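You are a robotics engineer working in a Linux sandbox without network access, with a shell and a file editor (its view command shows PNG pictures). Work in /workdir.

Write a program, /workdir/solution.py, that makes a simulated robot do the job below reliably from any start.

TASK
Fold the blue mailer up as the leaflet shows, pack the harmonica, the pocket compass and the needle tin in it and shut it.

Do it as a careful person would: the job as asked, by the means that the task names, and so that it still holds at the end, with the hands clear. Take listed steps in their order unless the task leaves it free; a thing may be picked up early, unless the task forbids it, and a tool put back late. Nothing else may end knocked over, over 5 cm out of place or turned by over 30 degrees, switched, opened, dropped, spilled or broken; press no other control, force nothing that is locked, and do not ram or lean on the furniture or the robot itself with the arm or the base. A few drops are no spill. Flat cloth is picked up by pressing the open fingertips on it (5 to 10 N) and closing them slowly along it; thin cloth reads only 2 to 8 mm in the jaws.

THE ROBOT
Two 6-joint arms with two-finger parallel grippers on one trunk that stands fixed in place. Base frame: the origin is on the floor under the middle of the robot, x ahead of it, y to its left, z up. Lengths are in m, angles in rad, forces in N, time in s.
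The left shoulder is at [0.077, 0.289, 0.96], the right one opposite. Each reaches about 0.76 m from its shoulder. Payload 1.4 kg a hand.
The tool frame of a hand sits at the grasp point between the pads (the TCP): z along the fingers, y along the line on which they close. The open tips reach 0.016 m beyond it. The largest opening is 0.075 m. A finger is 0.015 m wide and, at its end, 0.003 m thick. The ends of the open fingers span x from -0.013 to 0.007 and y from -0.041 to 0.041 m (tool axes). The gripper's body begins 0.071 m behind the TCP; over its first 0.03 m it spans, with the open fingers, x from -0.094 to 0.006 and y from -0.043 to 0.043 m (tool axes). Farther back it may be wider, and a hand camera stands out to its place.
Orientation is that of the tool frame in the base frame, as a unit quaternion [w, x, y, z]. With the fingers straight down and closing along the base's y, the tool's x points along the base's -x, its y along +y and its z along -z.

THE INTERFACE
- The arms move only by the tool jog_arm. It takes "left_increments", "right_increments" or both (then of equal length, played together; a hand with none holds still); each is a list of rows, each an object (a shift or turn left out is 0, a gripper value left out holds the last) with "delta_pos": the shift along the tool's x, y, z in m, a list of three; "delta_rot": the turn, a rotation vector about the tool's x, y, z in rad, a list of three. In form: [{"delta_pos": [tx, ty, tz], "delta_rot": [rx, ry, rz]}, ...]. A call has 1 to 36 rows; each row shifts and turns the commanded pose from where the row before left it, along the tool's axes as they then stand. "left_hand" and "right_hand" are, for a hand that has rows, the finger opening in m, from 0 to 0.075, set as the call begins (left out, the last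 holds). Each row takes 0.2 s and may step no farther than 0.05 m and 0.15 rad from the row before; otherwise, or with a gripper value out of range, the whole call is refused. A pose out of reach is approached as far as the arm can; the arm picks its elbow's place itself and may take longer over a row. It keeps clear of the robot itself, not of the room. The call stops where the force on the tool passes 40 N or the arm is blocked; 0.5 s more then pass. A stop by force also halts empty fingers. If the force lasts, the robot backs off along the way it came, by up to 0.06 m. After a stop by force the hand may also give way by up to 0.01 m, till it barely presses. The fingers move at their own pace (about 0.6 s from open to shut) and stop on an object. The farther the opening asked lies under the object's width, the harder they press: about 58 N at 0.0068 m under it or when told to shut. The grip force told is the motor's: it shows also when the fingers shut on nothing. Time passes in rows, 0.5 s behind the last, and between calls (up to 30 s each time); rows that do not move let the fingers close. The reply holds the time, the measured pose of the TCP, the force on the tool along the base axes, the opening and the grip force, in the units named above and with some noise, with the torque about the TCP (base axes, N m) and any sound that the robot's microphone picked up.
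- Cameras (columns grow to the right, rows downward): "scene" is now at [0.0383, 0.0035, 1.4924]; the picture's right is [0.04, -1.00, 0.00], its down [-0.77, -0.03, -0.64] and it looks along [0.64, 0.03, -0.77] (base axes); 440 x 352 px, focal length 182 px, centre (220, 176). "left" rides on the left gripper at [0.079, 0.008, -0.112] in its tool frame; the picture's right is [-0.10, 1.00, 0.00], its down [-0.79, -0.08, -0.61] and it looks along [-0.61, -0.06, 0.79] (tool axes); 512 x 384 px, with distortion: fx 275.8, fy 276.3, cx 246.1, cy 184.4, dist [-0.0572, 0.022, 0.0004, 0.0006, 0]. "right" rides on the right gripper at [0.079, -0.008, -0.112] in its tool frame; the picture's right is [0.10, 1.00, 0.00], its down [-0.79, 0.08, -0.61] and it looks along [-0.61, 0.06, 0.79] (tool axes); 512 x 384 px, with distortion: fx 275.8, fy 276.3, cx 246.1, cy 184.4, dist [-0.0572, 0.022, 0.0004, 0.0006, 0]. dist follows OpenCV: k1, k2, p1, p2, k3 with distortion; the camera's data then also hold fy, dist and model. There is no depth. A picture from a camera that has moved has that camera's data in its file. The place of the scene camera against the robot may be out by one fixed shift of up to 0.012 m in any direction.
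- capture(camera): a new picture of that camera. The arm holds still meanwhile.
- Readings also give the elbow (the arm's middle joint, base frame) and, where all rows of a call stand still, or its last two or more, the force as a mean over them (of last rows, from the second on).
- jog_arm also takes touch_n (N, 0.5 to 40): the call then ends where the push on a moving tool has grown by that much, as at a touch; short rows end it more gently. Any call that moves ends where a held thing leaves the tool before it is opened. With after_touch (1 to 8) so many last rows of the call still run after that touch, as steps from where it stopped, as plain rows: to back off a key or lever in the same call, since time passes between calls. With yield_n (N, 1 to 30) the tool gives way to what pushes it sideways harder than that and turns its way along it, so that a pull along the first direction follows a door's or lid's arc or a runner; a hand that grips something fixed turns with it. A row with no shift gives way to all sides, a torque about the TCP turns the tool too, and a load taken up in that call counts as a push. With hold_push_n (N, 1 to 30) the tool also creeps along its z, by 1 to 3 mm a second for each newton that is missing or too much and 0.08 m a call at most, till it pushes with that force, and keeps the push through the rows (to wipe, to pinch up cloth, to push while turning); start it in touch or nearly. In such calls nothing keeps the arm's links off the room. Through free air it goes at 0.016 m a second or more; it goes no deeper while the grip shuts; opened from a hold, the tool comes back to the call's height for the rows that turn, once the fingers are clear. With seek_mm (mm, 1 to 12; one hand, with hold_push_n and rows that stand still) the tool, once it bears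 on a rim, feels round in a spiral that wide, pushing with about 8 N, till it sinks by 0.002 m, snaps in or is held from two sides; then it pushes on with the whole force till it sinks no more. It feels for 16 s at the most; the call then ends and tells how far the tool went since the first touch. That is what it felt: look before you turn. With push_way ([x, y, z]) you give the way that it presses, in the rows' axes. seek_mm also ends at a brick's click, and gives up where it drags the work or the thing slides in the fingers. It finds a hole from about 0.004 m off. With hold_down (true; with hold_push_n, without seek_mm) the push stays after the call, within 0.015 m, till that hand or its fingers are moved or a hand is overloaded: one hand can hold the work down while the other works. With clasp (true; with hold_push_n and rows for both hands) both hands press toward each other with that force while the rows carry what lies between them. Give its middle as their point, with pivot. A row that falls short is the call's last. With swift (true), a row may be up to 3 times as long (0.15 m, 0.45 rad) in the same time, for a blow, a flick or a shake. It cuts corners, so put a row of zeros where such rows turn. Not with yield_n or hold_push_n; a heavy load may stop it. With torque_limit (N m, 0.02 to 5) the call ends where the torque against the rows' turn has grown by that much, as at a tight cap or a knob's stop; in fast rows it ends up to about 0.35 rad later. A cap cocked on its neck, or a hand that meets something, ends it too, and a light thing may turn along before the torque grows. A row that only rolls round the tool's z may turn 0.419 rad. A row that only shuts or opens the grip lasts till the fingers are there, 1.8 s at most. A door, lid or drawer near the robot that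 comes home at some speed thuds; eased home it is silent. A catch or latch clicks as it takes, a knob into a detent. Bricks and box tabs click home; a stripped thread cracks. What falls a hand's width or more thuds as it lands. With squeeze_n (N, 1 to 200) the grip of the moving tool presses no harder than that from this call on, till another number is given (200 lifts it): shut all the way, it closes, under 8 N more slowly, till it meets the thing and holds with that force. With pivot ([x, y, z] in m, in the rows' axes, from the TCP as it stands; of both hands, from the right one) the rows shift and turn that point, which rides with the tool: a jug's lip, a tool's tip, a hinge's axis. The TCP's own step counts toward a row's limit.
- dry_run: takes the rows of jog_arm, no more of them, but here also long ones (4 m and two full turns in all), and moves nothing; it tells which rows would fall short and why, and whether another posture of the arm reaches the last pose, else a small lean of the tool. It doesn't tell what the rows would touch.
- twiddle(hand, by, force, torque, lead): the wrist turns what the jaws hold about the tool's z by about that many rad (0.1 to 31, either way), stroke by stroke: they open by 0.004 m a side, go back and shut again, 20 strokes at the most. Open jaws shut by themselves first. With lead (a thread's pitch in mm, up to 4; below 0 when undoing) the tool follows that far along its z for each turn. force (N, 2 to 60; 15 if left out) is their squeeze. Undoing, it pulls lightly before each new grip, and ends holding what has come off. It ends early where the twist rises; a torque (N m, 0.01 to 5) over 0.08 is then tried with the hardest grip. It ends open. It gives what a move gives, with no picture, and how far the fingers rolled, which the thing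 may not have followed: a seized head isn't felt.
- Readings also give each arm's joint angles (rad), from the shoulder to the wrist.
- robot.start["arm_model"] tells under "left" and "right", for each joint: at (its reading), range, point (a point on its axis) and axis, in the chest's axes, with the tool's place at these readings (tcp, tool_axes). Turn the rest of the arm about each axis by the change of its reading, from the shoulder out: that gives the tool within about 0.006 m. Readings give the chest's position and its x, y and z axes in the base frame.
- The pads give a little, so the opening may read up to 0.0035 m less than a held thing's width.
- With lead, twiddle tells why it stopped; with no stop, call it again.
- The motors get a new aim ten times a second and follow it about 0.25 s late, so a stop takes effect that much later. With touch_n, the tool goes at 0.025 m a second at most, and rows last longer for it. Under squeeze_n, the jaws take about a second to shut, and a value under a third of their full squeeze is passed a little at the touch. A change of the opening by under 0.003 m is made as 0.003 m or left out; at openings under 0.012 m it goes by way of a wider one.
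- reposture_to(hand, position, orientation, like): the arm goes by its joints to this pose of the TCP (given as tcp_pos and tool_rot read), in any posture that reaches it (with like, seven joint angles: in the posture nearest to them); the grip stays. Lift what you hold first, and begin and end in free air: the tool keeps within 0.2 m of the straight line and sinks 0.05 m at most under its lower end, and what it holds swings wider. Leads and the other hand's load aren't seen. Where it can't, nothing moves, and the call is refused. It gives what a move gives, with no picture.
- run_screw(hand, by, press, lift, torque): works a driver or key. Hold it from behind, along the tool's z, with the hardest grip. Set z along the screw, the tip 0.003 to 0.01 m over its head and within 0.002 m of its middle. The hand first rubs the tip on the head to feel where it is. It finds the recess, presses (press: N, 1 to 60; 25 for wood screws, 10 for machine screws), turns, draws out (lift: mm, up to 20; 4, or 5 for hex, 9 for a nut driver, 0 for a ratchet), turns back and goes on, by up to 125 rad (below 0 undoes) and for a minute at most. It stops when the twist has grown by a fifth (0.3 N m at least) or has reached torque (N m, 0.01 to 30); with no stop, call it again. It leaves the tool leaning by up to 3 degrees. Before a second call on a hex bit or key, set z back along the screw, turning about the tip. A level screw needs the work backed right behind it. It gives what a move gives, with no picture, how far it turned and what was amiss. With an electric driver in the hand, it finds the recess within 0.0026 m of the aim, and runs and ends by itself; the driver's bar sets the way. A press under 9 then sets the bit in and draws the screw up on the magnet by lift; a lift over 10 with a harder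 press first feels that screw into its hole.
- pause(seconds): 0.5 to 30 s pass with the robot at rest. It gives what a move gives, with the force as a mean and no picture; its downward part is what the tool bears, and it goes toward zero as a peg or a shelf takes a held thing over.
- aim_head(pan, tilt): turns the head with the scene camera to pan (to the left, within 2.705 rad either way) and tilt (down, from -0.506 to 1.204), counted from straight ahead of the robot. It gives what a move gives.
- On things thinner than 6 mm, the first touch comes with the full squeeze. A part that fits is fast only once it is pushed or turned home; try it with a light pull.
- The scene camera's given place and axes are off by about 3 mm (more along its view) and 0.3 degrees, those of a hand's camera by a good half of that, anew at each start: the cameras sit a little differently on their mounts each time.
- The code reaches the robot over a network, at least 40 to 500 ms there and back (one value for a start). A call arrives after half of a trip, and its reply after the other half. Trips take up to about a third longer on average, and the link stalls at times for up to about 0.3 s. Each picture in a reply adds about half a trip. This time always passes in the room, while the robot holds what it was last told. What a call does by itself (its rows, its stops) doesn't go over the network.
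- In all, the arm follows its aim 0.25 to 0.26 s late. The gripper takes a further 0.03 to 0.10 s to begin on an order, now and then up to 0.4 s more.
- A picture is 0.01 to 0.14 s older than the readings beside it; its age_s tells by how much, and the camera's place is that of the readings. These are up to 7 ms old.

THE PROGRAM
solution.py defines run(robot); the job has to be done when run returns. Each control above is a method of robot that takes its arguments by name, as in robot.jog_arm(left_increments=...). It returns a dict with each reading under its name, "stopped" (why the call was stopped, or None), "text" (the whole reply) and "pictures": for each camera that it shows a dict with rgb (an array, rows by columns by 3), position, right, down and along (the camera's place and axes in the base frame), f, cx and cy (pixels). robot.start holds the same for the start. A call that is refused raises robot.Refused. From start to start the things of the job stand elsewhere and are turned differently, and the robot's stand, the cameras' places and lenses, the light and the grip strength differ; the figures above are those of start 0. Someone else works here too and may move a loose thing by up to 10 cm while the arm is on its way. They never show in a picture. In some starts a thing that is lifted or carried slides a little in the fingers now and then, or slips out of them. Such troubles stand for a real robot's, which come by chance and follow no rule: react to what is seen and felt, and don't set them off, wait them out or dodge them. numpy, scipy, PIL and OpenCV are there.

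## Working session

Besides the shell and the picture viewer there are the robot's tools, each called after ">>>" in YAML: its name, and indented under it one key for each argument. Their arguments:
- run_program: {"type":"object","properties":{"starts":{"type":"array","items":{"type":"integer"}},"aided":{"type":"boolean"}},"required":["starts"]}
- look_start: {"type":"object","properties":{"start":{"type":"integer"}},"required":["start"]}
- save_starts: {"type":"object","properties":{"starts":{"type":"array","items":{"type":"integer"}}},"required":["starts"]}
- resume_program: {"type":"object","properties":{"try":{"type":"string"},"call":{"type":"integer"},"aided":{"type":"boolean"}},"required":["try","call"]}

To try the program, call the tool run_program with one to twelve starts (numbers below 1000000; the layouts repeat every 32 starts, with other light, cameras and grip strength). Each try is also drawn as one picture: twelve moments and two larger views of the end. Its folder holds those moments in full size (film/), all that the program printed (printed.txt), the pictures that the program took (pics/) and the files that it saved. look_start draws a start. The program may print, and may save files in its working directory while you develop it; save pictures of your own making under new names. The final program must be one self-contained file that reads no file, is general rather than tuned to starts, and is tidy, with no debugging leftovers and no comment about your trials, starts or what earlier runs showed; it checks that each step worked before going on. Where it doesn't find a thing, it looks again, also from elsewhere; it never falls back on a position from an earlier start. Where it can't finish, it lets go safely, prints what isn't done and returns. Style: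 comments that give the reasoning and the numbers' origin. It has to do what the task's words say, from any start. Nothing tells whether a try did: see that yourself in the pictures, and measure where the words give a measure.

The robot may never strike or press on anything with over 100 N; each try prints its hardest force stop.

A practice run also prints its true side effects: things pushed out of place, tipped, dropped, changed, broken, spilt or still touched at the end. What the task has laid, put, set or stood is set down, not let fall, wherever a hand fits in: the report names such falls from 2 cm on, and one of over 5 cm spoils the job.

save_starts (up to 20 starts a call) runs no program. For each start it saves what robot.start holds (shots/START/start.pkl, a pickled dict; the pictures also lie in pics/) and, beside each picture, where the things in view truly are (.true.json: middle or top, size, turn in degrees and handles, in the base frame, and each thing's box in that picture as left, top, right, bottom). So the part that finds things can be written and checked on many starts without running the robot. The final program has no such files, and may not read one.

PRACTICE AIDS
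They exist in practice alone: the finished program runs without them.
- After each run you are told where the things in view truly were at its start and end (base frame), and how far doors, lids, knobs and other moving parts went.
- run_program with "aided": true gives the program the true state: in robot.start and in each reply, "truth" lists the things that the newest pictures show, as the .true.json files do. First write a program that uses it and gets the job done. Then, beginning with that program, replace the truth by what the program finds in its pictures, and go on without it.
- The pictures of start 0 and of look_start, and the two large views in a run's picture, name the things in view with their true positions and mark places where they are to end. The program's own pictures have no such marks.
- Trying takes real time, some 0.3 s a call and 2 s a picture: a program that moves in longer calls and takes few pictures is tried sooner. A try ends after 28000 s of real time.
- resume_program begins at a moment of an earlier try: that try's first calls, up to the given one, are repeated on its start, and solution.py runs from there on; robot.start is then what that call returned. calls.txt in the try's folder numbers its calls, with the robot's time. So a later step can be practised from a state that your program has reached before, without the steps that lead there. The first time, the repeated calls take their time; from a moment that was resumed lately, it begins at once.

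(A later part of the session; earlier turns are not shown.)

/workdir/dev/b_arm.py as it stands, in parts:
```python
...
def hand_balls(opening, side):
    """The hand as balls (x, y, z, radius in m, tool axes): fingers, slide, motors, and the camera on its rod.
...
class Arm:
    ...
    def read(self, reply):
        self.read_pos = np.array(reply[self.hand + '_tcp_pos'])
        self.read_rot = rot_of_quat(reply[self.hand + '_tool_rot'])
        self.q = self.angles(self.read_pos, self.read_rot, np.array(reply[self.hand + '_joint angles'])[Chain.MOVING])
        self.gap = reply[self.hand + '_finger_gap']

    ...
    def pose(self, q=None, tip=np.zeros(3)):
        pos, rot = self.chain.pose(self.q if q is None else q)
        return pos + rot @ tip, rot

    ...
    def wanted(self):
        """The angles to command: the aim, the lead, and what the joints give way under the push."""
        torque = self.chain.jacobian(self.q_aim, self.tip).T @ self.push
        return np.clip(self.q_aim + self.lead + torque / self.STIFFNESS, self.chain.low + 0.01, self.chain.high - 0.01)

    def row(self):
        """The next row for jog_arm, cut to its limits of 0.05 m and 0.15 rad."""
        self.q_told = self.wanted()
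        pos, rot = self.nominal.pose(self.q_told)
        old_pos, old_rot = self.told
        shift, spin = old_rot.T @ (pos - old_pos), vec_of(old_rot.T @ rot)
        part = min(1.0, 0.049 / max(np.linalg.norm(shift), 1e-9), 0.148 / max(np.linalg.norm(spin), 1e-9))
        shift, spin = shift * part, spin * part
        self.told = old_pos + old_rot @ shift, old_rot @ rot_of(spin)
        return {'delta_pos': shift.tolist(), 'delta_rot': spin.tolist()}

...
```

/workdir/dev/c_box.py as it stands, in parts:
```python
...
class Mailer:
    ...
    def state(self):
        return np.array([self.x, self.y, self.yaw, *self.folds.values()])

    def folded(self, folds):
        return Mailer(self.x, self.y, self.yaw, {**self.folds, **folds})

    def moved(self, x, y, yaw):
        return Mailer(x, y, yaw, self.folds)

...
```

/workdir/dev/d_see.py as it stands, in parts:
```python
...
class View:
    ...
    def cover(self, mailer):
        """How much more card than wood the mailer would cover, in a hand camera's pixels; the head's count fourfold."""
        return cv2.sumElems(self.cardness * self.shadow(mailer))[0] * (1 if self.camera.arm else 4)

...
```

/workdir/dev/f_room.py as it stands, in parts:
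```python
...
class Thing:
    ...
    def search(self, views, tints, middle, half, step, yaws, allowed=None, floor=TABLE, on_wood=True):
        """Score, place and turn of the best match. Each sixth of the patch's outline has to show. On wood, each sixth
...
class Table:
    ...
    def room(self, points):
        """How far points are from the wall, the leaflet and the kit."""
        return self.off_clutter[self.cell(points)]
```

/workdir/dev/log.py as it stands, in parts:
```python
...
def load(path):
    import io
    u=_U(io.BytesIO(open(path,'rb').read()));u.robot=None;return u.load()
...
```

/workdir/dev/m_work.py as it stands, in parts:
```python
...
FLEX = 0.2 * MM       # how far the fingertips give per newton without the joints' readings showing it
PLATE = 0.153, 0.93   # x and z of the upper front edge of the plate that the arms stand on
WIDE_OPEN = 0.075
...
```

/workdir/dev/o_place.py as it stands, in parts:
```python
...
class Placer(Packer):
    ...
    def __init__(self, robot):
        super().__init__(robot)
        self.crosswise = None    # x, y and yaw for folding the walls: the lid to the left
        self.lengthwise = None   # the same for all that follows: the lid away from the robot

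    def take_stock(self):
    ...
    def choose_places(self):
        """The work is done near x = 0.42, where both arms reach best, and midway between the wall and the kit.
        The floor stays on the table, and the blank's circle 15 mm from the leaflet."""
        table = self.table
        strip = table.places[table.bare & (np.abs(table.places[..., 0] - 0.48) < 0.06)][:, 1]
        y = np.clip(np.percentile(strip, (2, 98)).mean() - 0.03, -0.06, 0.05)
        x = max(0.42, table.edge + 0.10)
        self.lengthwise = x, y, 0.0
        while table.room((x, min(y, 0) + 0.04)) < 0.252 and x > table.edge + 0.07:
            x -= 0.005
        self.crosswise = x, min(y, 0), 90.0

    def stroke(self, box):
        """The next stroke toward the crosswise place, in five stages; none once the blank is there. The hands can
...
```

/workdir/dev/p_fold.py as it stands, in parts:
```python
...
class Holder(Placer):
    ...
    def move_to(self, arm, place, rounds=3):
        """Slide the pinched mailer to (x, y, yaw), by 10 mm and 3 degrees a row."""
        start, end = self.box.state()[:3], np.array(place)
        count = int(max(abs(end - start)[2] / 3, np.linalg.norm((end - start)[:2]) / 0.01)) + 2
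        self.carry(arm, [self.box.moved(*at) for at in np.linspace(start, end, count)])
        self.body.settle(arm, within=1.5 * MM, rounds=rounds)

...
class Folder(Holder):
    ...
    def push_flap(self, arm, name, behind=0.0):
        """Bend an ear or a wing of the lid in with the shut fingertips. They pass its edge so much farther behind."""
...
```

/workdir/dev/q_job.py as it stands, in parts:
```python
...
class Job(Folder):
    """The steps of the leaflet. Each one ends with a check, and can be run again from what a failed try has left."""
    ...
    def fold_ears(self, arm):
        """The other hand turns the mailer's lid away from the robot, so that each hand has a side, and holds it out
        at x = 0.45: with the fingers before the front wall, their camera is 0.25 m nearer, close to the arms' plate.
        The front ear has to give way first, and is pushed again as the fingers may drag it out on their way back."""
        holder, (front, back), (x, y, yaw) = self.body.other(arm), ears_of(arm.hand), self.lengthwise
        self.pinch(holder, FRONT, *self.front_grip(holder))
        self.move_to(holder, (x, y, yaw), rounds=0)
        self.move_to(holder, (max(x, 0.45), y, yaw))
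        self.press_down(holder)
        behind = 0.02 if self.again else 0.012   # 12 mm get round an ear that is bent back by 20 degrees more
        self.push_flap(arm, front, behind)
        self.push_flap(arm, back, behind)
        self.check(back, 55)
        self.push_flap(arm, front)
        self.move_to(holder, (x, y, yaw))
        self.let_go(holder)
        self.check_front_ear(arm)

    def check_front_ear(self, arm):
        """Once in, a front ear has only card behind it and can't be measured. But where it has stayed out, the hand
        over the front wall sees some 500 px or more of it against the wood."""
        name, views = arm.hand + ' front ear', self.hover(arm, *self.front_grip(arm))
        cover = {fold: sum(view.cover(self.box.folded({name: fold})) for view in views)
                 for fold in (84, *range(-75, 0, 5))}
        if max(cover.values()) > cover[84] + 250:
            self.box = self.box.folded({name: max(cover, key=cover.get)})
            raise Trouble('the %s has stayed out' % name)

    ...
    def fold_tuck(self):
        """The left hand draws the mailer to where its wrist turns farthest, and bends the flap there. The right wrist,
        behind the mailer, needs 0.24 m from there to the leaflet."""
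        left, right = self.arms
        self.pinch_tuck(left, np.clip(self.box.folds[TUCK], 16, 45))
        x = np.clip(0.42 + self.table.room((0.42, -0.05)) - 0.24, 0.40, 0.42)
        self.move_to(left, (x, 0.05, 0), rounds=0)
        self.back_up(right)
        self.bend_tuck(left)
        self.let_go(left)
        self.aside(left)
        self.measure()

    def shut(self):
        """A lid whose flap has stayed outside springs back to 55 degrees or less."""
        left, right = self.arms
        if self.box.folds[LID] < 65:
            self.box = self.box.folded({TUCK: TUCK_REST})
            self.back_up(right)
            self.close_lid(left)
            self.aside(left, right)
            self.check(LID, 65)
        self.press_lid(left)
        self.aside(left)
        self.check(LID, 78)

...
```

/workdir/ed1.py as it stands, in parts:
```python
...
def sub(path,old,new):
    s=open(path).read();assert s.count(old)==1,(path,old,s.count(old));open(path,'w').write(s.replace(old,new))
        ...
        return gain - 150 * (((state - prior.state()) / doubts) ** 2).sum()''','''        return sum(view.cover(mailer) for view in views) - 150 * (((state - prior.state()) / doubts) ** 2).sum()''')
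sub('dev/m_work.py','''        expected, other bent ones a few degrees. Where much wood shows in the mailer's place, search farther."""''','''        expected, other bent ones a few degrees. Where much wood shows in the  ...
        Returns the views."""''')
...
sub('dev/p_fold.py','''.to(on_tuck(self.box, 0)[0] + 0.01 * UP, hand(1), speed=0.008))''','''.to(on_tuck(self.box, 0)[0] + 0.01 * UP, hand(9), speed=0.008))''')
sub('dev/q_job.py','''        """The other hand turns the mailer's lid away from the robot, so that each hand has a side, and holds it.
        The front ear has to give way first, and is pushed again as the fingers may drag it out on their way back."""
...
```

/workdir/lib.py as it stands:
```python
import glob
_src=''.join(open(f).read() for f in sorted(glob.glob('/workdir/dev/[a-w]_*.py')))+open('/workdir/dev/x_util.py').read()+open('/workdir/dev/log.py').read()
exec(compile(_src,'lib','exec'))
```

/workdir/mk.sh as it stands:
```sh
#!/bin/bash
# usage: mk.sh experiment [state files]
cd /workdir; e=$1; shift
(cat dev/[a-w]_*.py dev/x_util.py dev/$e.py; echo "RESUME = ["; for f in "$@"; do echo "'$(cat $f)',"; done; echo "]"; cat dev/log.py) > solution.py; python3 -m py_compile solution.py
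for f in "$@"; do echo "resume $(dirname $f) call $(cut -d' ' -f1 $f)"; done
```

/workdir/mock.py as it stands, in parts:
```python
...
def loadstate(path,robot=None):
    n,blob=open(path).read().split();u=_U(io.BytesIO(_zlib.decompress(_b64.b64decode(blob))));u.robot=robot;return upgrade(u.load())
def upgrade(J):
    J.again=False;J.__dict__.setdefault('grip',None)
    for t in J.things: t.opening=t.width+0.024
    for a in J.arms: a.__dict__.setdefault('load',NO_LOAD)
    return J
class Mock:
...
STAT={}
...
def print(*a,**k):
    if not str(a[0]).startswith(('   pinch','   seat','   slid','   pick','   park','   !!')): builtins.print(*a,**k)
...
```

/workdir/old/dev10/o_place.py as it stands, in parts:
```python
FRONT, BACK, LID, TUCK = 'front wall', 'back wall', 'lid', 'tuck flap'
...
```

>>> run_program:
  starts: [1]

```text
start 1: the program ran to its end; ended at 8 s after 35 calls; force stops 0; side effects: none; picture: runs/087_start1/film.png
truly, at the start (base frame, m): blue mailer middle [0.46, 0.112, 0.741], turned -35.0 degrees; harmonica middle [0.298, -0.165, 0.748], turned -158.0 degrees; blue mailer inside top [0.462, 0.115, 0.743], turned -35.0 degrees; pocket compass middle [0.421, -0.272, 0.748], turned 25.0 degrees; needle tin middle [0.307, 0.453, 0.748], turned 146.0 degrees; blue mailer front wall middle [0.413, 0.044, 0.741], turned to 0.0 degrees (shut 90.0, open 0.0); blue mailer left front ear middle [0.325, 0.106, 0.741], turned to -0.0 degrees (shut 90.0, open 0.0); blue mailer left wall top middle [0.333, 0.2, 0.741], turned to -0.0 degrees (shut 90.0, open 0.0); blue mailer left inner wall middle [0.305, 0.22, 0.741], turned to -0.0 degrees (shut 90.0, open 0.0); blue mailer left outer wall middle [0.361, 0.18, 0.741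], turned to -0.0 degrees (shut 90.0, open 0.0); blue mailer right front ear middle [0.502, -0.016, 0.741], turned to -0.0 degrees (shut 90.0, open 0.0); blue mailer left back ear middle [0.418, 0.24, 0.741], turned to 0.0 degrees (shut 90.0, open 0.0); blue mailer right outer wall middle [0.559, 0.044, 0.741], turned to -0.0 degrees (shut 90.0, open 0.0); blue mailer back wall middle [0.507, 0.18, 0.741], turned to -0.0 degrees (shut 90.0, open 0.0); blue mailer right wall top middle [0.587, 0.024, 0.741], turned to -0.0 degrees (shut 90.0, open 0.0); blue mailer left lid wing middle [0.472, 0.304, 0.741], turned to 0.0 degrees (shut 90.0, open 0.0)
truly, at the end (base frame, m): blue mailer middle [0.46, 0.112, 0.741], turned -35.0 degrees; harmonica middle [0.298, -0.165, 0.748], turned -158.0 degrees; blue mailer inside top [0.462, 0.115, 0.743], turned -35.0 degrees; pocket compass middle [0.421, -0.272, 0.748], turned 25.0 degrees; needle tin middle [0.307, 0.453, 0.748], turned 146.0 degrees; blue mailer front wall middle [0.413, 0.044, 0.741], turned to 0.0 degrees (shut 90.0, open 0.0); blue mailer left front ear middle [0.325, 0.106, 0.741], turned to -0.0 degrees (shut 90.0, open 0.0); blue mailer left wall top middle [0.333, 0.2, 0.741], turned to -0.0 degrees (shut 90.0, open 0.0); blue mailer left inner wall middle [0.305, 0.22, 0.741], turned to -0.0 degrees (shut 90.0, open 0.0); blue mailer left outer wall middle [0.361, 0.18, 0.741], turned to -0.0 degrees (shut 90.0, open 0.0); blue mailer right front ear middle [0.502, -0.016, 0.741], turned to -0.0 degrees (shut 90.0, open 0.0); blue mailer left back ear middle [0.418, 0.24, 0.741], turned to 0.0 degrees (shut 90.0, open 0.0); blue mailer right outer wall middle [0.559, 0.044, 0.741], turned to -0.0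 degrees (shut 90.0, open 0.0); blue mailer back wall middle [0.507, 0.18, 0.741], turned to -0.0 degrees (shut 90.0, open 0.0); blue mailer right wall top middle [0.587, 0.024, 0.741], turned to -0.0 degrees (shut 90.0, open 0.0); blue mailer left lid wing middle [0.472, 0.304, 0.741], turned to 0.0 degrees (shut 90.0, open 0.0)
truly, parts that move: blue mailer front wall turns from 90 (shut) to 0 (open) degrees: 0 at the start, 0 to 0 on the way, 0 at the end; blue mailer left front ear turns from 90 (shut) to 0 (open) degrees: -0 at the start, -0 to -0 on the way, -0 at the end; blue mailer left wall top turns from 90 (shut) to 0 (open) degrees: -0 at the start, -0 to -0 on the way, -0 at the end; blue mailer left inner wall turns from 90 (shut) to 0 (open) degrees: -0 at the start, -0 to -0 on the way, -0 at the end; blue mailer left outer wall turns from 90 (shut) to 0 (open) degrees: -0 at the start, -0 to -0 on the way, -0 at the end; blue mailer right front ear turns from 90 (shut) to 0 (open) degrees: -0 at the start, -0 to -0 on the way, -0 at the end; blue mailer left back ear turns from 90 (shut) to 0 (open) degrees: 0 at the start, 0 to 0 on the way, 0 at the end; blue mailer right outer wall turns from 90 (shut) to 0 (open) degrees: -0 at the start, -0 to -0 on the way, -0 at the end
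, 6, 7, 8, 9, 10, 11, 12, 13, 14, 15, 16, 17, 18, 19, 20, 21, 22, 23, 24, 25, 26, 27, 28, 29,
pinch -0.045 0.96 0.3000 row 1, 2, 3, 4, 5, 6, 7, 8, 9, 10, 11, 12, 13, 14, 15, 16, 17, 18, 19, 20, 21, 22, 23, 24, 25, 26, 27, 28, 29,
ear 0.16 0.8 0.1700 row 16, 17, 18, 19, 20, 21, 22, 23, 24, 25, 26, 27, 28, 29, 30, 31, 32, 33, 34, 35 (row 16: the arm would meet
ear 0.16 0.84 0.1700 row 16, 17, 18, 19, 20, 21, 22, 23, 24, 25, 26, 27, 28, 29, 30, 31, 32, 33, 34, 35 (row 16: the arm would meet
ear 0.16 0.88  every row is in reach
ear 0.16 0.9  every row is in reach
ear 0.16 0.92  every row is in reach
ear 0.16 0.94  every row is in reach
ear 0.16 0.96  every row is in reach
ear 0.22 0.8 0.1700 row 16, 17, 18, 19, 20, 21, 22, 23, 24, 25, 26, 27, 28, 29, 30, 31, 32, 33, 34, 35 (row 16: the arm would meet
ear 0.22 0.84 0.1700 row 16, 17, 18, 19, 20, 21, 22, 23, 24, 25, 26, 27, 28, 29, 30, 31, 32, 33, 34, 35 (row 16: the arm would meet
ear 0.22 0.88  every row is in reach
ear 0.22 0.9  every row is in reach
ear 0.22 0.92  every row is in reach
ear 0.22 0.94  every row is in reach
ear 0.22 0.96  every row is in reach
down 0.2 0.8 0.1725 row 15, 16, 17, 18, 19, 20, 21, 22, 23, 24, 25, 26, 27, 28, 29, 30, 31, 32, 33, 34, 35 (row 15: the arm would 
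down 0.2 0.84 0.1725 row 15, 16, 17, 18, 19, 20, 21, 22, 23, 24, 25, 26, 27, 28, 29, 30, 31, 32, 33, 34, 35 (row 15: the arm would 
down 0.2 0.88  every row is in reach
down 0.2 0.9  every row is in reach
down 0.2 0.92  every row is in reach
down 0.2 0.94  every row is in reach
down 0.2 0.96  every row is in reach
hold 0.04 0.8 0.1900 row 8, 9, 10, 11, 12, 13, 14, 15, 16, 17, 18, 19, 20, 21, 22, 23, 24, 25, 26, 27, 28, 29, 30, 31, 32, 33, 34, 
hold 0.04 0.84 0.2050 row 2, 3, 4, 5, 6, 7, 8, 9, 10, 11, 12, 13, 14, 15, 16, 17, 18, 19, 20, 21, 22, 23, 24, 25, 26, 27, 28, 29, 30
hold 0.04 0.88 0.2050 row 2, 3, 4, 5, 6, 7, 8, 9, 10, 11, 12, 13, 14, 15, 16, 17, 18, 19, 20, 21, 22, 23, 24, 25, 26, 27, 28, 29, 30
hold 0.04 0.9 0.2050 row 2, 3, 4, 5, 6, 7, 8, 9, 10, 11, 12, 13, 14, 15, 16, 17, 18, 19, 20, 21, 22, 23, 24, 25, 26, 27, 28, 29, 30
hold 0.04 0.92 0.2050 row 2, 3, 4, 5, 6, 7, 8, 9, 10, 11, 12, 13, 14, 15, 16, 17, 18, 19, 20, 21, 22, 23, 24, 25, 26, 27, 28, 29, 30
hold 0.04 0.94 0.2050 row 2, 3, 4, 5, 6, 7, 8, 9, 10, 11, 12, 13, 14, 15, 16, 17, 18, 19, 20, 21, 22, 23, 24, 25, 26, 27, 28, 29, 30
hold 0.04 0.96 0.3000 row 1, 2, 3, 4, 5, 6, 7, 8, 9, 10, 11, 12, 13, 14, 15, 16, 17, 18, 19, 20, 21, 22, 23, 24, 25, 26, 27, 28, 29,
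```

```bash
cd /workdir; cut -c1-60 runs/087_start1/printed.txt | head -8
```

```text
pinch -0.045 0.8 0.3000 row 1, 2, 3, 4, 5, 6, 7, 8, 9, 10, 1
pinch -0.045 0.84 0.3000 row 1, 2, 3, 4, 5, 6, 7, 8, 9, 10, 
pinch -0.045 0.88 0.3000 row 1, 2, 3, 4, 5, 6, 7, 8, 9, 10, 
pinch -0.045 0.9 0.3000 row 1, 2, 3, 4, 5, 6, 7, 8, 9, 10, 1
pinch -0.045 0.92 0.3000 row 1, 2, 3, 4, 5, 6, 7, 8, 9, 10, 
pinch -0.045 0.94 0.3000 row 1, 2, 3, 4, 5, 6, 7, 8, 9, 10, 
pinch -0.045 0.96 0.3000 row 1, 2, 3, 4, 5, 6, 7, 8, 9, 10, 
ear 0.16 0.8 0.1700 row 16, 17, 18, 19, 20, 21, 22, 23, 24, 
```

```bash
cd /workdir; cat > ed2.py <<'EOF'
exec(open('ed1.py').read().split('# cover')[0])
sub('dev/b_arm.py','''        """The next row for jog_arm, cut to its limits of 0.05 m and 0.15 rad."""
        self.q_told = self.wanted()
        pos, rot = self.nominal.pose(self.q_told)
''','''        """The next row for jog_arm, cut to its limits of 0.05 m and 0.15 rad. The robot breaks off a row that takes
        the hand's camera to the arms' plate (by dry_run: x under 0.175 and z under 0.88), as a mere push may do."""
        self.q_told = self.wanted()
        pos, rot = self.nominal.pose(self.q_told)
        x, _, z = pos + rot @ hand_balls(0, self.side)[-1, :3]
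        pos[0] += max(0, min(0.178 - x, 0.885 - z))
''')
sub('dev/m_work.py','''# x and z of the upper front edge of the plate that the arms stand on''','''# x and z of the upper front edge of a block around the arms' feet and their plate''')
sub('dev/o_place.py','''        self.lengthwise = None   # the same for all that follows: the lid away from the robot
''','''        self.lengthwise = None   # the same for the ears, the sides and the packing: the lid away from the robot
        self.closing = None      # the same for the tuck flap and the lid
''')
sub('dev/o_place.py','''        The floor stays on the table, and the blank's circle 15 mm from the leaflet."""''','''        The floor stays on the table, and the blank's circle 15 mm from the leaflet. The lid is shut where the left
        wrist turns farthest; the right wrist, behind the mailer, needs 0.24 m from there to the leaflet."""''')
sub('dev/o_place.py','''        self.crosswise = x, min(y, 0), 90.0
''','''        self.crosswise = x, min(y, 0), 90.0
        self.closing = np.clip(0.42 + table.room((0.42, -0.05)) - 0.24, 0.40, 0.42), 0.05, 0.0
''')
sub('dev/q_job.py','''        """The left hand draws the mailer to where its wrist turns farthest, and bends the flap there. The right wrist,
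        behind the mailer, needs 0.24 m from there to the leaflet."""
''','''        """The left hand draws the mailer by the flap to where it is to be shut, and bends the flap there."""
''')
sub('dev/q_job.py','''        x = np.clip(0.42 + self.table.room((0.42, -0.05)) - 0.24, 0.40, 0.42)
        self.move_to(left, (x, 0.05, 0), rounds=0)
''','''        self.move_to(left, self.closing, rounds=0)
''')
sub('dev/q_job.py','''        """A lid whose flap has stayed outside springs back to 55 degrees or less."""
        left, right = self.arms
''','''        """A lid whose flap has stayed outside springs back to 55 degrees or less. A mailer that has strayed out of
        the left wrist's range while its lid stood open is fetched back by the tuck flap."""
        left, right = self.arms
        if self.box.folds[LID] < 15 and np.linalg.norm(self.box.state()[:2] - self.closing[:2]) > 0.025:
            self.fold_tuck()
''')
sub('dev/q_job.py','''        self.push_flap(arm, front)
        self.move_to(holder, (x, y, yaw))
''','''        self.push_flap(arm, front)
        self.box = self.box.folded({FRONT: 90})   # the jaws keep it so
        self.move_to(holder, (x, y, yaw))
''')
sub('mock.py',"J.again=False;","J.again=False;J.__dict__.setdefault('closing',(np.clip(0.42 + J.table.room((0.42, -0.05)) - 0.24, 0.40, 0.42), 0.05, 0.0));")
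EOF
python3 ed2.py; cat > a6.py <<'EOF'
exec(open('mock.py').read().split("if __name__")[0])
Job.fold_tuck=lambda s:None
report=lambda:None
for p in sorted(glob.glob('runs/08[56]*/state_tuck.txt')):
    out=[]
    for x in (0.42,0.43,0.44,0.45):
        J=loadstate(p);J.box=J.box.moved(x,J.box.y,J.box.yaw).folded({LID:-9});STAT.clear()
        ROBOT=J.robot=J.body.robot=Mock();ROBOT.job=J
        try: J.shut();r='%.1f'%min(v for (k,w),v in STAT.items() if k=='limit l' and 'close_lid' in w and 'travel' not in w)
        except Trouble as e: r='X'+traceback.extract_tb(e.__traceback__)[2].name+':'+traceback.extract_tb(e.__traceback__)[3].name
        out.append(r)
    print(p[5:18],out)
EOF
python3 a6.py
```

```text
085_start122/ ['18.9', '16.2', 'Xback_up:approach', '7.4']
085_start95/s ['19.6', '17.3', '14.5', '10.8']
086_start64/s ['18.0', '15.2', '11.5', '4.4']
086_start66/s ['18.0', '15.5', '12.4', '7.9']
086_start67/s ['24.7', '22.8', '20.5', '17.8']
086_start69/s ['23.7', '21.6', '19.1', '16.0']
086_start70/s ['22.8', '20.6', '18.0', '14.7']
086_start72/s ['20.3', '18.0', '15.3', '11.7']
086_start76/s ['17.7', '15.1', '11.6', '6.0']
086_start77/s ['23.1', '21.0', '18.5', '15.3']
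086_start79/s ['17.3', '14.8', '11.5', '6.7']
086_start80/s ['15.4', '12.7', '9.3', '3.8']
```

```bash
cd /workdir; awk 'length>120{print FILENAME": "FNR}' dev/[a-w]_*.py; (ls runs/08[56]*/state_take_stock.txt; head -10 lay.txt) | xargs -P2 -n1 python3 mock.py > mock_all.txt 2>&1; grep -c '####' mock_all.txt; grep -E 'TROUBLE|Error' mock_all.txt | cut -c1-200; grep '  !' mock_all.txt | awk '{k=$2" "$3" "$NF; v=$(NF-1); n[k]++; if(!(k in m)||v<m[k])m[k]=v} END{for(k in n)print n[k],m[k],k}' | sort -k3,4 -k2,2n
cat > a7.py <<'EOF'
exec(open('mock.py').read().split("if __name__")[0])
import re
for d in sorted(glob.glob('runs/08[456]*')):
    txt=open(d+'/notes.txt').read();out=[]
    for step,hand in (('right','left'),('left','right')):
        m=re.search(r'===== %s_ears(.*?)(== checkpoint|$)'%step,txt,re.S)
        if not m: continue
        for n in re.findall(r'^(\d+) M pinch<',m.group(1),re.M)[:1]:
            try: D=load('%s/m%04d.pk'%(d,int(n)));name=hand+' front ear';M=D['est']
            except Exception: continue
            c={f:sum(v.cover(M.folded({name:f})) for v in D['views']) for f in (84,*range(-75,0,5))};b=c.pop(84)
            out.append((round(D['truth'].folds[name]),round(max(c.values())-b)))
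    print(d[5:],out,end=' | ')
EOF
python3 a7.py
```

```text
24
6 -163 lag r hold<start_flap
20 -18 plate l travel<hover
11 -8 plate l pinch<fold_ears
7 -3 plate l travel<pick
8 -3 plate l take<pick
2 1 plate l hold<fold_front
2 9 plate l unhold<fold_front
2 10 plate r take<pick
2 10 plate r travel<pick
4 6 room l take<pick
2 8 room l travel<pick
1 11 room l travel<lay
2 6 room r take<pick
1 12 room r lay<put_away
084_start59 [(-14, 1145), (87, -844)] | 084_start61 [(-12, 926), (86, -880)] | 084_start62 [(-1, 382), (86, -1331)] | 084_start63 [(-8, 608), (86, -973)] | 084_start68 [(-14, 627), (86, -571)] | 084_start71 [(-11, 1144), (86, -596)] | 084_start73 [(-14, 1162), (87, -725)] | 084_start74 [(-11, 1058), (87, -903)] | 084_start78 [(-1, 272), (87, -1037)] | 084_start81 [(-14, 1322), (86, -778)] | 084_start85 [(-16, 1521), (85, -580)] | 084_start90 [(-38, 1597), (91, -1080)] | 085_start122 [(-14, 714), (85, -884)] | 085_start95 [(-15, 869), (85, -738)] | 086_start64 [(-13, 935), (86, -645)] | 086_start65 [(-14, 1080), (87, -1030)] | 086_start66 [(-7, 912), (87, -1131)] | 086_start67 [(-10, 999), (87, -696)] | 086_start69 [(-12, 1275), (86, -908)] | 086_start70 [(-12, 1156), (86, -701)] | 086_start72 [(-33, 1180), (-41, 3616)] | 086_start75 [(-14, 1322), (87, -883)] | 086_start76 [(-13, 1436), (86, -676)] | 086_start77 [(-13, 1146), (86, -769)] | 086_start79 [(-12, 1142), (86, -1021)] | 086_start80 [(-8, 902), (85, -1000)] | 
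```

```bash
cd /workdir; sed -i 's/cover\[84\] + 250/cover[84] + 100/; s/sees some 500 px or more of it against the wood/sees 300 px or more of it against the wood/' dev/q_job.py; ./mk.sh e1; mkdir -p old/dev13; cp dev/*.py old/dev13/
```

```text
(no output)
```

>>> run_program:
  starts: [65,72,75,80,82,83,84,86,87,88,89,92]
  aided: true

```text
start 65: the program ran to its end; ended at 2153 s after 1652 calls; force stops 0; side effects: none; picture: runs/088_start65/film.png
truly, at the start (base frame, m): blue mailer middle [0.46, 0.112, 0.741], turned -35.0 degrees; harmonica middle [0.298, -0.165, 0.748], turned -158.0 degrees; blue mailer inside top [0.462, 0.115, 0.743], turned -35.0 degrees; pocket compass middle [0.421, -0.272, 0.748], turned 25.0 degrees; needle tin middle [0.307, 0.453, 0.748], turned 146.0 degrees; blue mailer left inner wall middle [0.305, 0.22, 0.741], turned to -0.0 degrees (shut 90.0, open 0.0); blue mailer left wall top middle [0.333, 0.2, 0.741], turned to -0.0 degrees (shut 90.0, open 0.0); blue mailer left outer wall middle [0.362, 0.18, 0.741], turned to -0.0 degrees (shut 90.0, open 0.0); blue mailer left back ear middle [0.418, 0.24, 0.741], turned to 0.0 degrees (shut 90.0, open 0.0); blue mailer left front ear middle [0.325, 0.106, 0.741], turned to -0.0 degrees (shut 90.0, open 0.0); blue mailer left lid wing middle [0.472, 0.304, 0.741], turned to 0.0 degrees (shut 90.0, open 0.0); blue mailer back wall middle [0.508, 0.18, 0.741], turned to -0.0 degrees (shut 90.0, open 0.0); blue mailer front wall middle [0.413, 0.044, 0.741], turned to 0.0 degrees (shut 90.0, open 0.0); blue mailer lid middle [0.554, 0.247, 0.741], turned to -0.0 degrees (shut 90.0, open 0.0); blue mailer tuck flap middle [0.598, 0.311, 0.741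], turned to -0.0 degrees (shut 90.0, open 0.0); blue mailer right front ear middle [0.502, -0.017, 0.741], turned to -0.0 degrees (shut 90.0, open 0.0)
truly, at the end (base frame, m): copper shield can middle [0.355, -0.47, 0.773], turned -90.0 degrees; blue mailer left wall top middle [0.397, 0.139, 0.804], turned to 92.8 degrees (shut 90.0, open 0.0); blue mailer left outer wall middle [0.397, 0.142, 0.773], turned to 89.6 degrees (shut 90.0, open 0.0); blue mailer left inner wall middle [0.397, 0.135, 0.774], turned to 86.6 degrees (shut 90.0, open 0.0); silvered amplifier tube middle [0.477, -0.482, 0.79], turned -90.0 degrees; blue mailer left lid wing middle [0.399, 0.126, 0.78], turned to 102.2 degrees (shut 90.0, open 0.0); copper shield can middle [0.355, -0.56, 0.773], turned -90.0 degrees; silvered amplifier tube middle [0.543, -0.449, 0.79], turned -90.0 degrees; amber detector tube middle [0.477, -0.548, 0.79], turned -90.0 degrees; blue mailer lid middle [0.401, 0.054, 0.802], turned to 91.5 degrees (shut 90.0, open 0.0); blue mailer front wall middle [0.349, 0.051, 0.773], turned to 89.2 degrees (shut 90.0, open 0.0); silvered amplifier tube middle [0.543, -0.515, 0.79], turned -90.0 degrees; tube holder middle [0.51, -0.515, 0.748], turned -90.0 degrees; blue mailer right wall top middle [0.405, -0.031, 0.804], turned to 91.4 degrees (shut 90.0, open 0.0); blue mailer back wall middle [0.452, 0.056, 0.773], turned to 91.2 degrees (shut 90.0, open 0.0); blue mailer right outer wall middle [0.405, -0.035, 0.773], turned to 89.6 degrees (shut 90.0, open 0.0)
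truly, parts that move: blue mailer left inner wall turns from 90 (shut) to 0 (open) degrees: -0 at the start, -0.1 to 110 on the way, 86.6 at the end; blue mailer left wall top turns from 90 (shut) to 0 (open) degrees: -0 at the start, -0 to 99.7 on the way, 92.8 at the end; blue mailer left outer wall turns from 90 (shut) to 0 (open) degrees: -0 at the start, -0 to 90.4 on the way, 89.6 at the end; blue mailer left back ear turns from 90 (shut) to 0 (open) degrees: 0 at the start, -40.5 to 144.7 on the way, 89.5 at the end; blue mailer left front ear turns from 90 (shut) to 0 (open) degrees: -0 at the start, -27.9 to 148.9 on the way, 89.4 at the end; blue mailer left lid wing turns from 90 (shut) to 0 (open) degrees: 0 at the start, -0.3 to 171.1 on the way, 102.2 at the end; blue mailer back wall turns from 90 (shut) to 0 (open) degrees: -0 at the start, -0.1 to 150 on the way, 91.2 at the end; blue mailer front wall turns from 90 (shut) to 0 (open) degrees: 0 at the start, -0.1 to 147.1 on the way, 89.2 at the end
869 trouble: Trouble('the right outer wall stands at 53 degrees only') @ check:2168<fold_side:2262
984 trouble: Trouble('the right outer wall stands at 49 degrees only') @ check:2168<fold_side:2262
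1099 trouble: Trouble('the right outer wall stands at 52 degrees only') @ check:2168<fold_side:2262
all steps done

start 72: the program ran to its end; ended at 1760 s after 1418 calls; force stops 1, the hardest at 40 N; side effects: none; picture: runs/088_start72/film.png
truly, at the start (base frame, m): blue mailer middle [0.359, 0.073, 0.741], turned -116.0 degrees; harmonica middle [0.427, -0.227, 0.748], turned 0.0 degrees; blue mailer inside top [0.363, 0.071, 0.743], turned -116.0 degrees; pocket compass middle [0.369, -0.34, 0.748], turned 133.0 degrees; needle tin middle [0.305, 0.317, 0.748], turned -153.0 degrees; blue mailer right inner wall middle [0.276, -0.096, 0.741], turned to -0.0 degrees (shut 90.0, open 0.0); blue mailer right wall top middle [0.291, -0.066, 0.741], turned to -0.0 degrees (shut 90.0, open 0.0); blue mailer right outer wall middle [0.306, -0.035, 0.741], turned to -0.0 degrees (shut 90.0, open 0.0); blue mailer right back ear middle [0.385, -0.059, 0.741], turned to 0.0 degrees (shut 90.0, open 0.0); blue mailer front wall middle [0.285, 0.11, 0.741], turned to 0.0 degrees (shut 90.0, open 0.0); blue mailer right front ear middle [0.239, 0.013, 0.741], turned to -0.0 degrees (shut 90.0, open 0.0); blue mailer right lid wing middle [0.463, -0.089, 0.741], turned to 0.0 degrees (shut 90.0, open 0.0); blue mailer left front ear middle [0.334, 0.206, 0.741], turned to -0.0 degrees (shut 90.0, open 0.0); blue mailer back wall middle [0.434, 0.036, 0.741], turned to -0.0 degrees (shut 90.0, open 0.0); blue mailer left outer wall middle [0.412, 0.181, 0.741], turned to -0.0 degrees (shut 90.0, open 0.0); blue mailer lid middle [0.507, 0.0, 0.741], turned to -0.0 degrees (shut 90.0, open 0.0)
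truly, at the end (base frame, m): copper shield can middle [0.355, -0.52, 0.773], turned -90.0 degrees; blue mailer left wall top middle [0.424, 0.128, 0.804], turned to 93.6 degrees (shut 90.0, open 0.0); blue mailer left outer wall middle [0.424, 0.131, 0.773], turned to 89.6 degrees (shut 90.0, open 0.0); blue mailer left inner wall middle [0.423, 0.124, 0.773], turned to 85.7 degrees (shut 90.0, open 0.0); blue mailer left lid wing middle [0.424, 0.115, 0.78], turned to 100.8 degrees (shut 90.0, open 0.0); silvered amplifier tube middle [0.477, -0.532, 0.79], turned -90.0 degrees; copper shield can middle [0.355, -0.61, 0.773], turned -90.0 degrees; blue mailer front wall middle [0.367, 0.045, 0.773], turned to 89.2 degrees (shut 90.0, open 0.0); silvered amplifier tube middle [0.543, -0.499, 0.79], turned -90.0 degrees; blue mailer right wall top middle [0.415, -0.042, 0.804], turned to 92.8 degrees (shut 90.0, open 0.0); blue mailer lid middle [0.42, 0.043, 0.802], turned to 91.5 degrees (shut 90.0, open 0.0); blue mailer tuck flap middle [0.37, 0.045, 0.772], turned to 88.1 degrees (shut 90.0, open 0.0); blue mailer right outer wall middle [0.415, -0.046, 0.773], turned to 89.6 degrees (shut 90.0, open 0.0); blue mailer right inner wall middle [0.415, -0.039, 0.774], turned to 86.6 degrees (shut 90.0, open 0.0); amber detector tube middle [0.477, -0.598, 0.79], turned -90.0 degrees; blue mailer right lid wing middle [0.417, -0.029, 0.78], turned to 103.1 degrees (shut 90.0, open 0.0)
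truly, parts that move: blue mailer right inner wall turns from 90 (shut) to 0 (open) degrees: -0 at the start, -0.1 to 109.7 on the way, 86.6 at the end; blue mailer right wall top turns from 90 (shut) to 0 (open) degrees: -0 at the start, -0 to 99.4 on the way, 92.8 at the end; blue mailer right outer wall turns from 90 (shut) to 0 (open) degrees: -0 at the start, -0 to 90.4 on the way, 89.6 at the end; blue mailer right back ear turns from 90 (shut) to 0 (open) degrees: 0 at the start, -28.2 to 144.3 on the way, 89.4 at the end; blue mailer front wall turns from 90 (shut) to 0 (open) degrees: 0 at the start, 0 to 146.4 on the way, 89.2 at the end; blue mailer right front ear turns from 90 (shut) to 0 (open) degrees: -0 at the start, -27.8 to 146.8 on the way, 89.4 at the end; blue mailer right lid wing turns from 90 (shut) to 0 (open) degrees: 0 at the start, -0.3 to 172 on the way, 103.1 at the end; blue mailer left front ear turns from 90 (shut) to 0 (open) degrees: -0 at the start, -27.8 to 146.2 on the way, 89.4 at the end
1327 trouble: Trouble('the tuck flap does not pass the front wall') @ close_lid:2136<shut:2310
all steps done

start 75: the program ran to its end; ended at 252 s after 162 calls; force stops 0; side effects: harmonica was let fall 3 cm into its place; picture: runs/088_start75/film.png
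truly, at the start (base frame, m): blue mailer middle [0.398, 0.012, 0.741], turned -60.0 degrees; harmonica middle [0.365, -0.355, 0.748], turned 167.0 degrees; blue mailer inside top [0.402, 0.014, 0.743], turned -60.0 degrees; pocket compass middle [0.509, -0.278, 0.748], turned 79.0 degrees; needle tin middle [0.494, 0.296, 0.748], turned -158.0 degrees; blue mailer left wall top middle [0.32, 0.145, 0.741], turned to -0.0 degrees (shut 90.0, open 0.0); blue mailer left outer wall middle [0.337, 0.115, 0.741], turned to -0.0 degrees (shut 90.0, open 0.0); blue mailer left inner wall middle [0.302, 0.175, 0.741], turned to -0.0 degrees (shut 90.0, open 0.0); blue mailer left front ear middle [0.273, 0.063, 0.741], turned to -0.0 degrees (shut 90.0, open 0.0); blue mailer left back ear middle [0.414, 0.146, 0.741], turned to 0.0 degrees (shut 90.0, open 0.0); blue mailer right front ear middle [0.382, -0.122, 0.741], turned to -0.0 degrees (shut 90.0, open 0.0); blue mailer front wall middle [0.327, -0.03, 0.741], turned to 0.0 degrees (shut 90.0, open 0.0); blue mailer back wall middle [0.47, 0.054, 0.741], turned to -0.0 degrees (shut 90.0, open 0.0); blue mailer left lid wing middle [0.489, 0.181, 0.741], turned to 0.0 degrees (shut 90.0, open 0.0); blue mailer right wall top middle [0.477, -0.122, 0.741], turned to -0.0 degrees (shut 90.0, open 0.0); blue mailer right inner wall middle [0.494, -0.151, 0.741], turned to -0.0 degrees (shut 90.0, open 0.0)
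truly, at the end (base frame, m): blue mailer middle [0.398, 0.012, 0.741], turned -60.0 degrees; harmonica middle [0.351, -0.409, 0.748], turned 165.0 degrees; blue mailer inside top [0.402, 0.014, 0.743], turned -60.0 degrees; pocket compass middle [0.509, -0.278, 0.748], turned 79.0 degrees; needle tin middle [0.494, 0.296, 0.748], turned -158.0 degrees; blue mailer left inner wall middle [0.302, 0.175, 0.741], turned to -0.0 degrees (shut 90.0, open 0.0); blue mailer left wall top middle [0.32, 0.145, 0.741], turned to -0.0 degrees (shut 90.0, open 0.0); blue mailer left back ear middle [0.414, 0.146, 0.741], turned to 0.0 degrees (shut 90.0, open 0.0); blue mailer left outer wall middle [0.337, 0.115, 0.741], turned to -0.0 degrees (shut 90.0, open 0.0); blue mailer right front ear middle [0.382, -0.122, 0.741], turned to -0.0 degrees (shut 90.0, open 0.0); blue mailer left lid wing middle [0.489, 0.181, 0.741], turned to 0.0 degrees (shut 90.0, open 0.0); blue mailer left front ear middle [0.273, 0.063, 0.741], turned to -0.0 degrees (shut 90.0, open 0.0); blue mailer right inner wall middle [0.494, -0.151, 0.741], turned to -0.0 degrees (shut 90.0, open 0.0); copper shield can middle [0.355, -0.62, 0.773], turned -90.0 degrees; blue mailer right wall top middle [0.477, -0.122, 0.741], turned to -0.0 degrees (shut 90.0, open 0.0); blue mailer right outer wall middle [0.459, -0.092, 0.741], turned to -0.0 degrees (shut 90.0, open 0.0)
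truly, parts that move: blue mailer left wall top turns from 90 (shut) to 0 (open) degrees: -0 at the start, -0 to -0 on the way, -0 at the end; blue mailer left outer wall turns from 90 (shut) to 0 (open) degrees: -0 at the start, -0 to -0 on the way, -0 at the end; blue mailer left inner wall turns from 90 (shut) to 0 (open) degrees: -0 at the start, -0 to -0 on the way, -0 at the end; blue mailer left front ear turns from 90 (shut) to 0 (open) degrees: -0 at the start, -0 to -0 on the way, -0 at the end; blue mailer left back ear turns from 90 (shut) to 0 (open) degrees: 0 at the start, 0 to 0 on the way, 0 at the end; blue mailer right front ear turns from 90 (shut) to 0 (open) degrees: -0 at the start, -0 to -0 on the way, -0 at the end; blue mailer front wall turns from 90 (shut) to 0 (open) degrees: 0 at the start, 0 to 0 on the way, 0 at the end; blue mailer back wall turns from 90 (shut) to 0 (open) degrees: -0 at the start, -0 to -0 on the way, -0 at the end
107 trouble: Trouble('stopped in row 4 (right hand): the held thing left the tool; the commanded pose is now the measured one') @ follow:416<travel:12
128 trouble: Trouble('the right hand cannot reach [ 0.3 -0.3  1. ]') @ posture:258<travel:1171<look_from:1253<look_over:1258<search_table:1355<pick:14
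145 trouble: Trouble('the right hand cannot reach [ 0.3 -0.3  1. ]') @ posture:258<travel:1171<look_from:1253<look_over:1258<search_table:1355<pick:14
161 trouble: Trouble('the right hand cannot reach [ 0.3 -0.3  1. ]') @ posture:258<travel:1171<look_from:1253<look_over:1258<search_table:1355<pick:14
TROUBLE gave up lay_out: Trouble('the right hand cannot reach [ 0.3 -0.3  1. ]') @ steps:2509

start 80: the program ran to its end; ended at 1352 s after 1148 calls; force stops 2, the hardest at 40 N; side effects: none; picture: runs/088_start80/film.png
truly, at the start (base frame, m): blue mailer middle [0.473, 0.192, 0.741], turned 62.0 degrees; harmonica middle [0.329, -0.192, 0.748], turned -104.0 degrees; blue mailer inside top [0.47, 0.194, 0.743], turned 62.0 degrees; pocket compass middle [0.464, -0.249, 0.748], turned 54.0 degrees; needle tin middle [0.355, 0.456, 0.748], turned 107.0 degrees; blue mailer lid middle [0.328, 0.27, 0.741], turned to -0.0 degrees (shut 90.0, open 0.0); blue mailer tuck flap middle [0.26, 0.307, 0.741], turned to -0.0 degrees (shut 90.0, open 0.0); blue mailer left lid wing middle [0.281, 0.182, 0.741], turned to 0.0 degrees (shut 90.0, open 0.0); blue mailer back wall middle [0.4, 0.232, 0.741], turned to -0.0 degrees (shut 90.0, open 0.0); blue mailer right lid wing middle [0.376, 0.358, 0.741], turned to 0.0 degrees (shut 90.0, open 0.0); blue mailer left back ear middle [0.35, 0.136, 0.741], turned to 0.0 degrees (shut 90.0, open 0.0); blue mailer right back ear middle [0.452, 0.326, 0.741], turned to 0.0 degrees (shut 90.0, open 0.0); blue mailer left outer wall middle [0.416, 0.087, 0.741], turned to -0.0 degrees (shut 90.0, open 0.0); blue mailer left inner wall middle [0.384, 0.026, 0.741], turned to -0.0 degrees (shut 90.0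, open 0.0); blue mailer left wall top middle [0.4, 0.056, 0.741], turned to -0.0 degrees (shut 90.0, open 0.0); blue mailer right outer wall middle [0.53, 0.298, 0.741], turned to -0.0 degrees (shut 90.0, open 0.0)
truly, at the end (base frame, m): blue mailer middle [0.449, 0.033, 0.741], turned -93.0 degrees; harmonica middle [0.375, -0.463, 0.748], turned 168.0 degrees; blue mailer inside top [0.453, 0.033, 0.743], turned -93.0 degrees; pocket compass middle [0.534, -0.378, 0.748], turned 37.0 degrees; needle tin middle [0.355, 0.456, 0.748], turned 107.0 degrees; copper shield can middle [0.355, -0.52, 0.773], turned -90.0 degrees; blue mailer left wall top middle [0.452, 0.119, 0.804], turned to 94.0 degrees (shut 90.0, open 0.0); blue mailer left lid wing middle [0.51, 0.131, 0.854], turned to -0.4 degrees (shut 90.0, open 0.0); blue mailer left outer wall middle [0.453, 0.122, 0.773], turned to 89.6 degrees (shut 90.0, open 0.0); blue mailer left inner wall middle [0.452, 0.115, 0.773], turned to 85.3 degrees (shut 90.0, open 0.0); silvered amplifier tube middle [0.477, -0.532, 0.79], turned -90.0 degrees; copper shield can middle [0.355, -0.61, 0.773], turned -90.0 degrees; silvered amplifier tube middle [0.543, -0.499, 0.79], turned -90.0 degrees; blue mailer right lid wing middle [0.501, -0.069, 0.854], turned to 0.2 degrees (shut 90.0, open 0.0); blue mailer right wall top middle [0.445, -0.052, 0.804], turned to 92.0 degrees (shut 90.0, open 0.0); blue mailer tuck flap middle [0.504, 0.031, 0.931], turned to 16.8 degrees (shut 90.0, open 0.0)
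truly, parts that move: blue mailer lid turns from 90 (shut) to 0 (open) degrees: -0 at the start, -16.4 to 8.5 on the way, -4.5 at the end; blue mailer tuck flap turns from 90 (shut) to 0 (open) degrees: -0 at the start, -0 to 42.5 on the way, 16.8 at the end; blue mailer left lid wing turns from 90 (shut) to 0 (open) degrees: 0 at the start, -0.4 to 0.2 on the way, -0.4 at the end; blue mailer back wall turns from 90 (shut) to 0 (open) degrees: -0 at the start, -0 to 145.7 on the way, 89.2 at the end; blue mailer right lid wing turns from 90 (shut) to 0 (open) degrees: 0 at the start, 0 to 1.3 on the way, 0.2 at the end; blue mailer left back ear turns from 90 (shut) to 0 (open) degrees: 0 at the start, -25.8 to 143.2 on the way, 89.4 at the end; blue mailer right back ear turns from 90 (shut) to 0 (open) degrees: 0 at the start, -25.8 to 141.5 on the way, 89.5 at the end; blue mailer left outer wall turns from 90 (shut) to 0 (open) degrees: -0 at the start, -0 to 90.4 on the way, 89.6 at the end
898 trouble: Trouble('the right outer wall stands at 63 degrees only') @ check:2168<fold_side:2262
1121 trouble: Trouble('the left hand cannot reach [0.3 0.3 1. ]') @ posture:258<travel:1171<look_from:1253<look_over:1258<search_table:1355<pick:1401<
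1130 trouble: Trouble('the left hand cannot reach [0.3 0.3 1. ]') @ posture:258<travel:1171<look_from:1253<look_over:1258<search_table:1355<pack:1543<
1138 trouble: Trouble('the left hand cannot reach [0.3 0.3 1. ]') @ posture:258<travel:1171<look_from:1253<look_over:1258<search_table:1355<pack:1543<
1146 trouble: Trouble('the left hand cannot reach [0.3 0.3 1. ]') @ posture:258<travel:1171<look_from:1253<look_over:1258<search_table:1355<pack:1543<
TROUBLE gave up harmonica: Trouble('the left hand cannot reach [0.3 0.3 1. ]') @ steps:2509

start 82: the program ran to its end; ended at 1594 s after 1325 calls; force stops 0; side effects: none; picture: runs/088_start82/film.png
truly, at the start (base frame, m): blue mailer middle [0.459, 0.013, 0.741], turned -111.0 degrees; harmonica middle [0.429, -0.288, 0.748], turned 62.0 degrees; blue mailer inside top [0.463, 0.011, 0.743], turned -111.0 degrees; pocket compass middle [0.643, -0.358, 0.748], turned -127.0 degrees; needle tin middle [0.447, 0.347, 0.748], turned -131.0 degrees; blue mailer front wall middle [0.382, 0.042, 0.741], turned to 0.0 degrees (shut 90.0, open 0.0); blue mailer left front ear middle [0.422, 0.142, 0.741], turned to -0.0 degrees (shut 90.0, open 0.0); blue mailer right front ear middle [0.344, -0.058, 0.741], turned to -0.0 degrees (shut 90.0, open 0.0); blue mailer left outer wall middle [0.503, 0.124, 0.741], turned to -0.0 degrees (shut 90.0, open 0.0); blue mailer left wall top middle [0.515, 0.157, 0.741], turned to -0.0 degrees (shut 90.0, open 0.0); blue mailer left inner wall middle [0.528, 0.189, 0.741], turned to -0.0 degrees (shut 90.0, open 0.0); copper shield can middle [0.455, -0.57, 0.773], turned -90.0 degrees; blue mailer right outer wall middle [0.416, -0.099, 0.741], turned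 to -0.0 degrees (shut 90.0, open 0.0); blue mailer back wall middle [0.537, -0.018, 0.741], turned to -0.0 degrees (shut 90.0, open 0.0); blue mailer left back ear middle [0.574, 0.083, 0.741], turned to 0.0 degrees (shut 90.0, open 0.0); blue mailer right wall top middle [0.403, -0.132, 0.741], turned to -0.0 degrees (shut 90.0, open 0.0)
truly, at the end (base frame, m): blue mailer left wall top middle [0.413, 0.132, 0.804], turned to 93.4 degrees (shut 90.0, open 0.0); blue mailer left outer wall middle [0.414, 0.135, 0.773], turned to 89.6 degrees (shut 90.0, open 0.0); blue mailer left inner wall middle [0.413, 0.128, 0.773], turned to 85.9 degrees (shut 90.0, open 0.0); blue mailer left lid wing middle [0.415, 0.118, 0.78], turned to 103.1 degrees (shut 90.0, open 0.0); copper shield can middle [0.455, -0.57, 0.773], turned -90.0 degrees; blue mailer lid middle [0.411, 0.047, 0.802], turned to 91.5 degrees (shut 90.0, open 0.0); blue mailer front wall middle [0.359, 0.048, 0.773], turned to 89.2 degrees (shut 90.0, open 0.0); blue mailer tuck flap middle [0.362, 0.048, 0.772], turned to 88.1 degrees (shut 90.0, open 0.0); blue mailer right wall top middle [0.408, -0.038, 0.804], turned to 92.9 degrees (shut 90.0, open 0.0); blue mailer right outer wall middle [0.408, -0.042, 0.773], turned to 89.6 degrees (shut 90.0, open 0.0); blue mailer right inner wall middle [0.408, -0.035, 0.774], turned to 86.4 degrees (shut 90.0, open 0.0); blue mailer right lid wing middle [0.41, -0.027, 0.779], turned to 97.6 degrees (shut 90.0, open 0.0); blue mailer back wall middle [0.462, 0.045, 0.773], turned to 91.2 degrees (shut 90.0, open 0.0); copper shield can middle [0.455, -0.66, 0.773], turned -90.0 degrees; silvered amplifier tube middle [0.577, -0.582, 0.79], turned -90.0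 degrees; silvered amplifier tube middle [0.643, -0.549, 0.79], turned -90.0 degrees
truly, parts that move: blue mailer front wall turns from 90 (shut) to 0 (open) degrees: 0 at the start, 0 to 146 on the way, 89.2 at the end; blue mailer left front ear turns from 90 (shut) to 0 (open) degrees: -0 at the start, -27 to 148.6 on the way, 89.4 at the end; blue mailer right front ear turns from 90 (shut) to 0 (open) degrees: -0 at the start, -27 to 144.7 on the way, 89.4 at the end; blue mailer left outer wall turns from 90 (shut) to 0 (open) degrees: -0 at the start, -0.2 to 90.4 on the way, 89.6 at the end; blue mailer left wall top turns from 90 (shut) to 0 (open) degrees: -0 at the start, -0 to 99.7 on the way, 93.4 at the end; blue mailer left inner wall turns from 90 (shut) to 0 (open) degrees: -0 at the start, -0.1 to 109.9 on the way, 85.9 at the end; blue mailer right outer wall turns from 90 (shut) to 0 (open) degrees: -0 at the start, -0.2 to 90.4 on the way, 89.6 at the end; blue mailer back wall turns from 90 (shut) to 0 (open) degrees: -0 at the start, -0.1 to 145.8 on the way, 91.2 at the end
all steps done

start 83: the program ran to its end; ended at 1642 s after 1317 calls; force stops 0; side effects: none; picture: runs/088_start83/film.png
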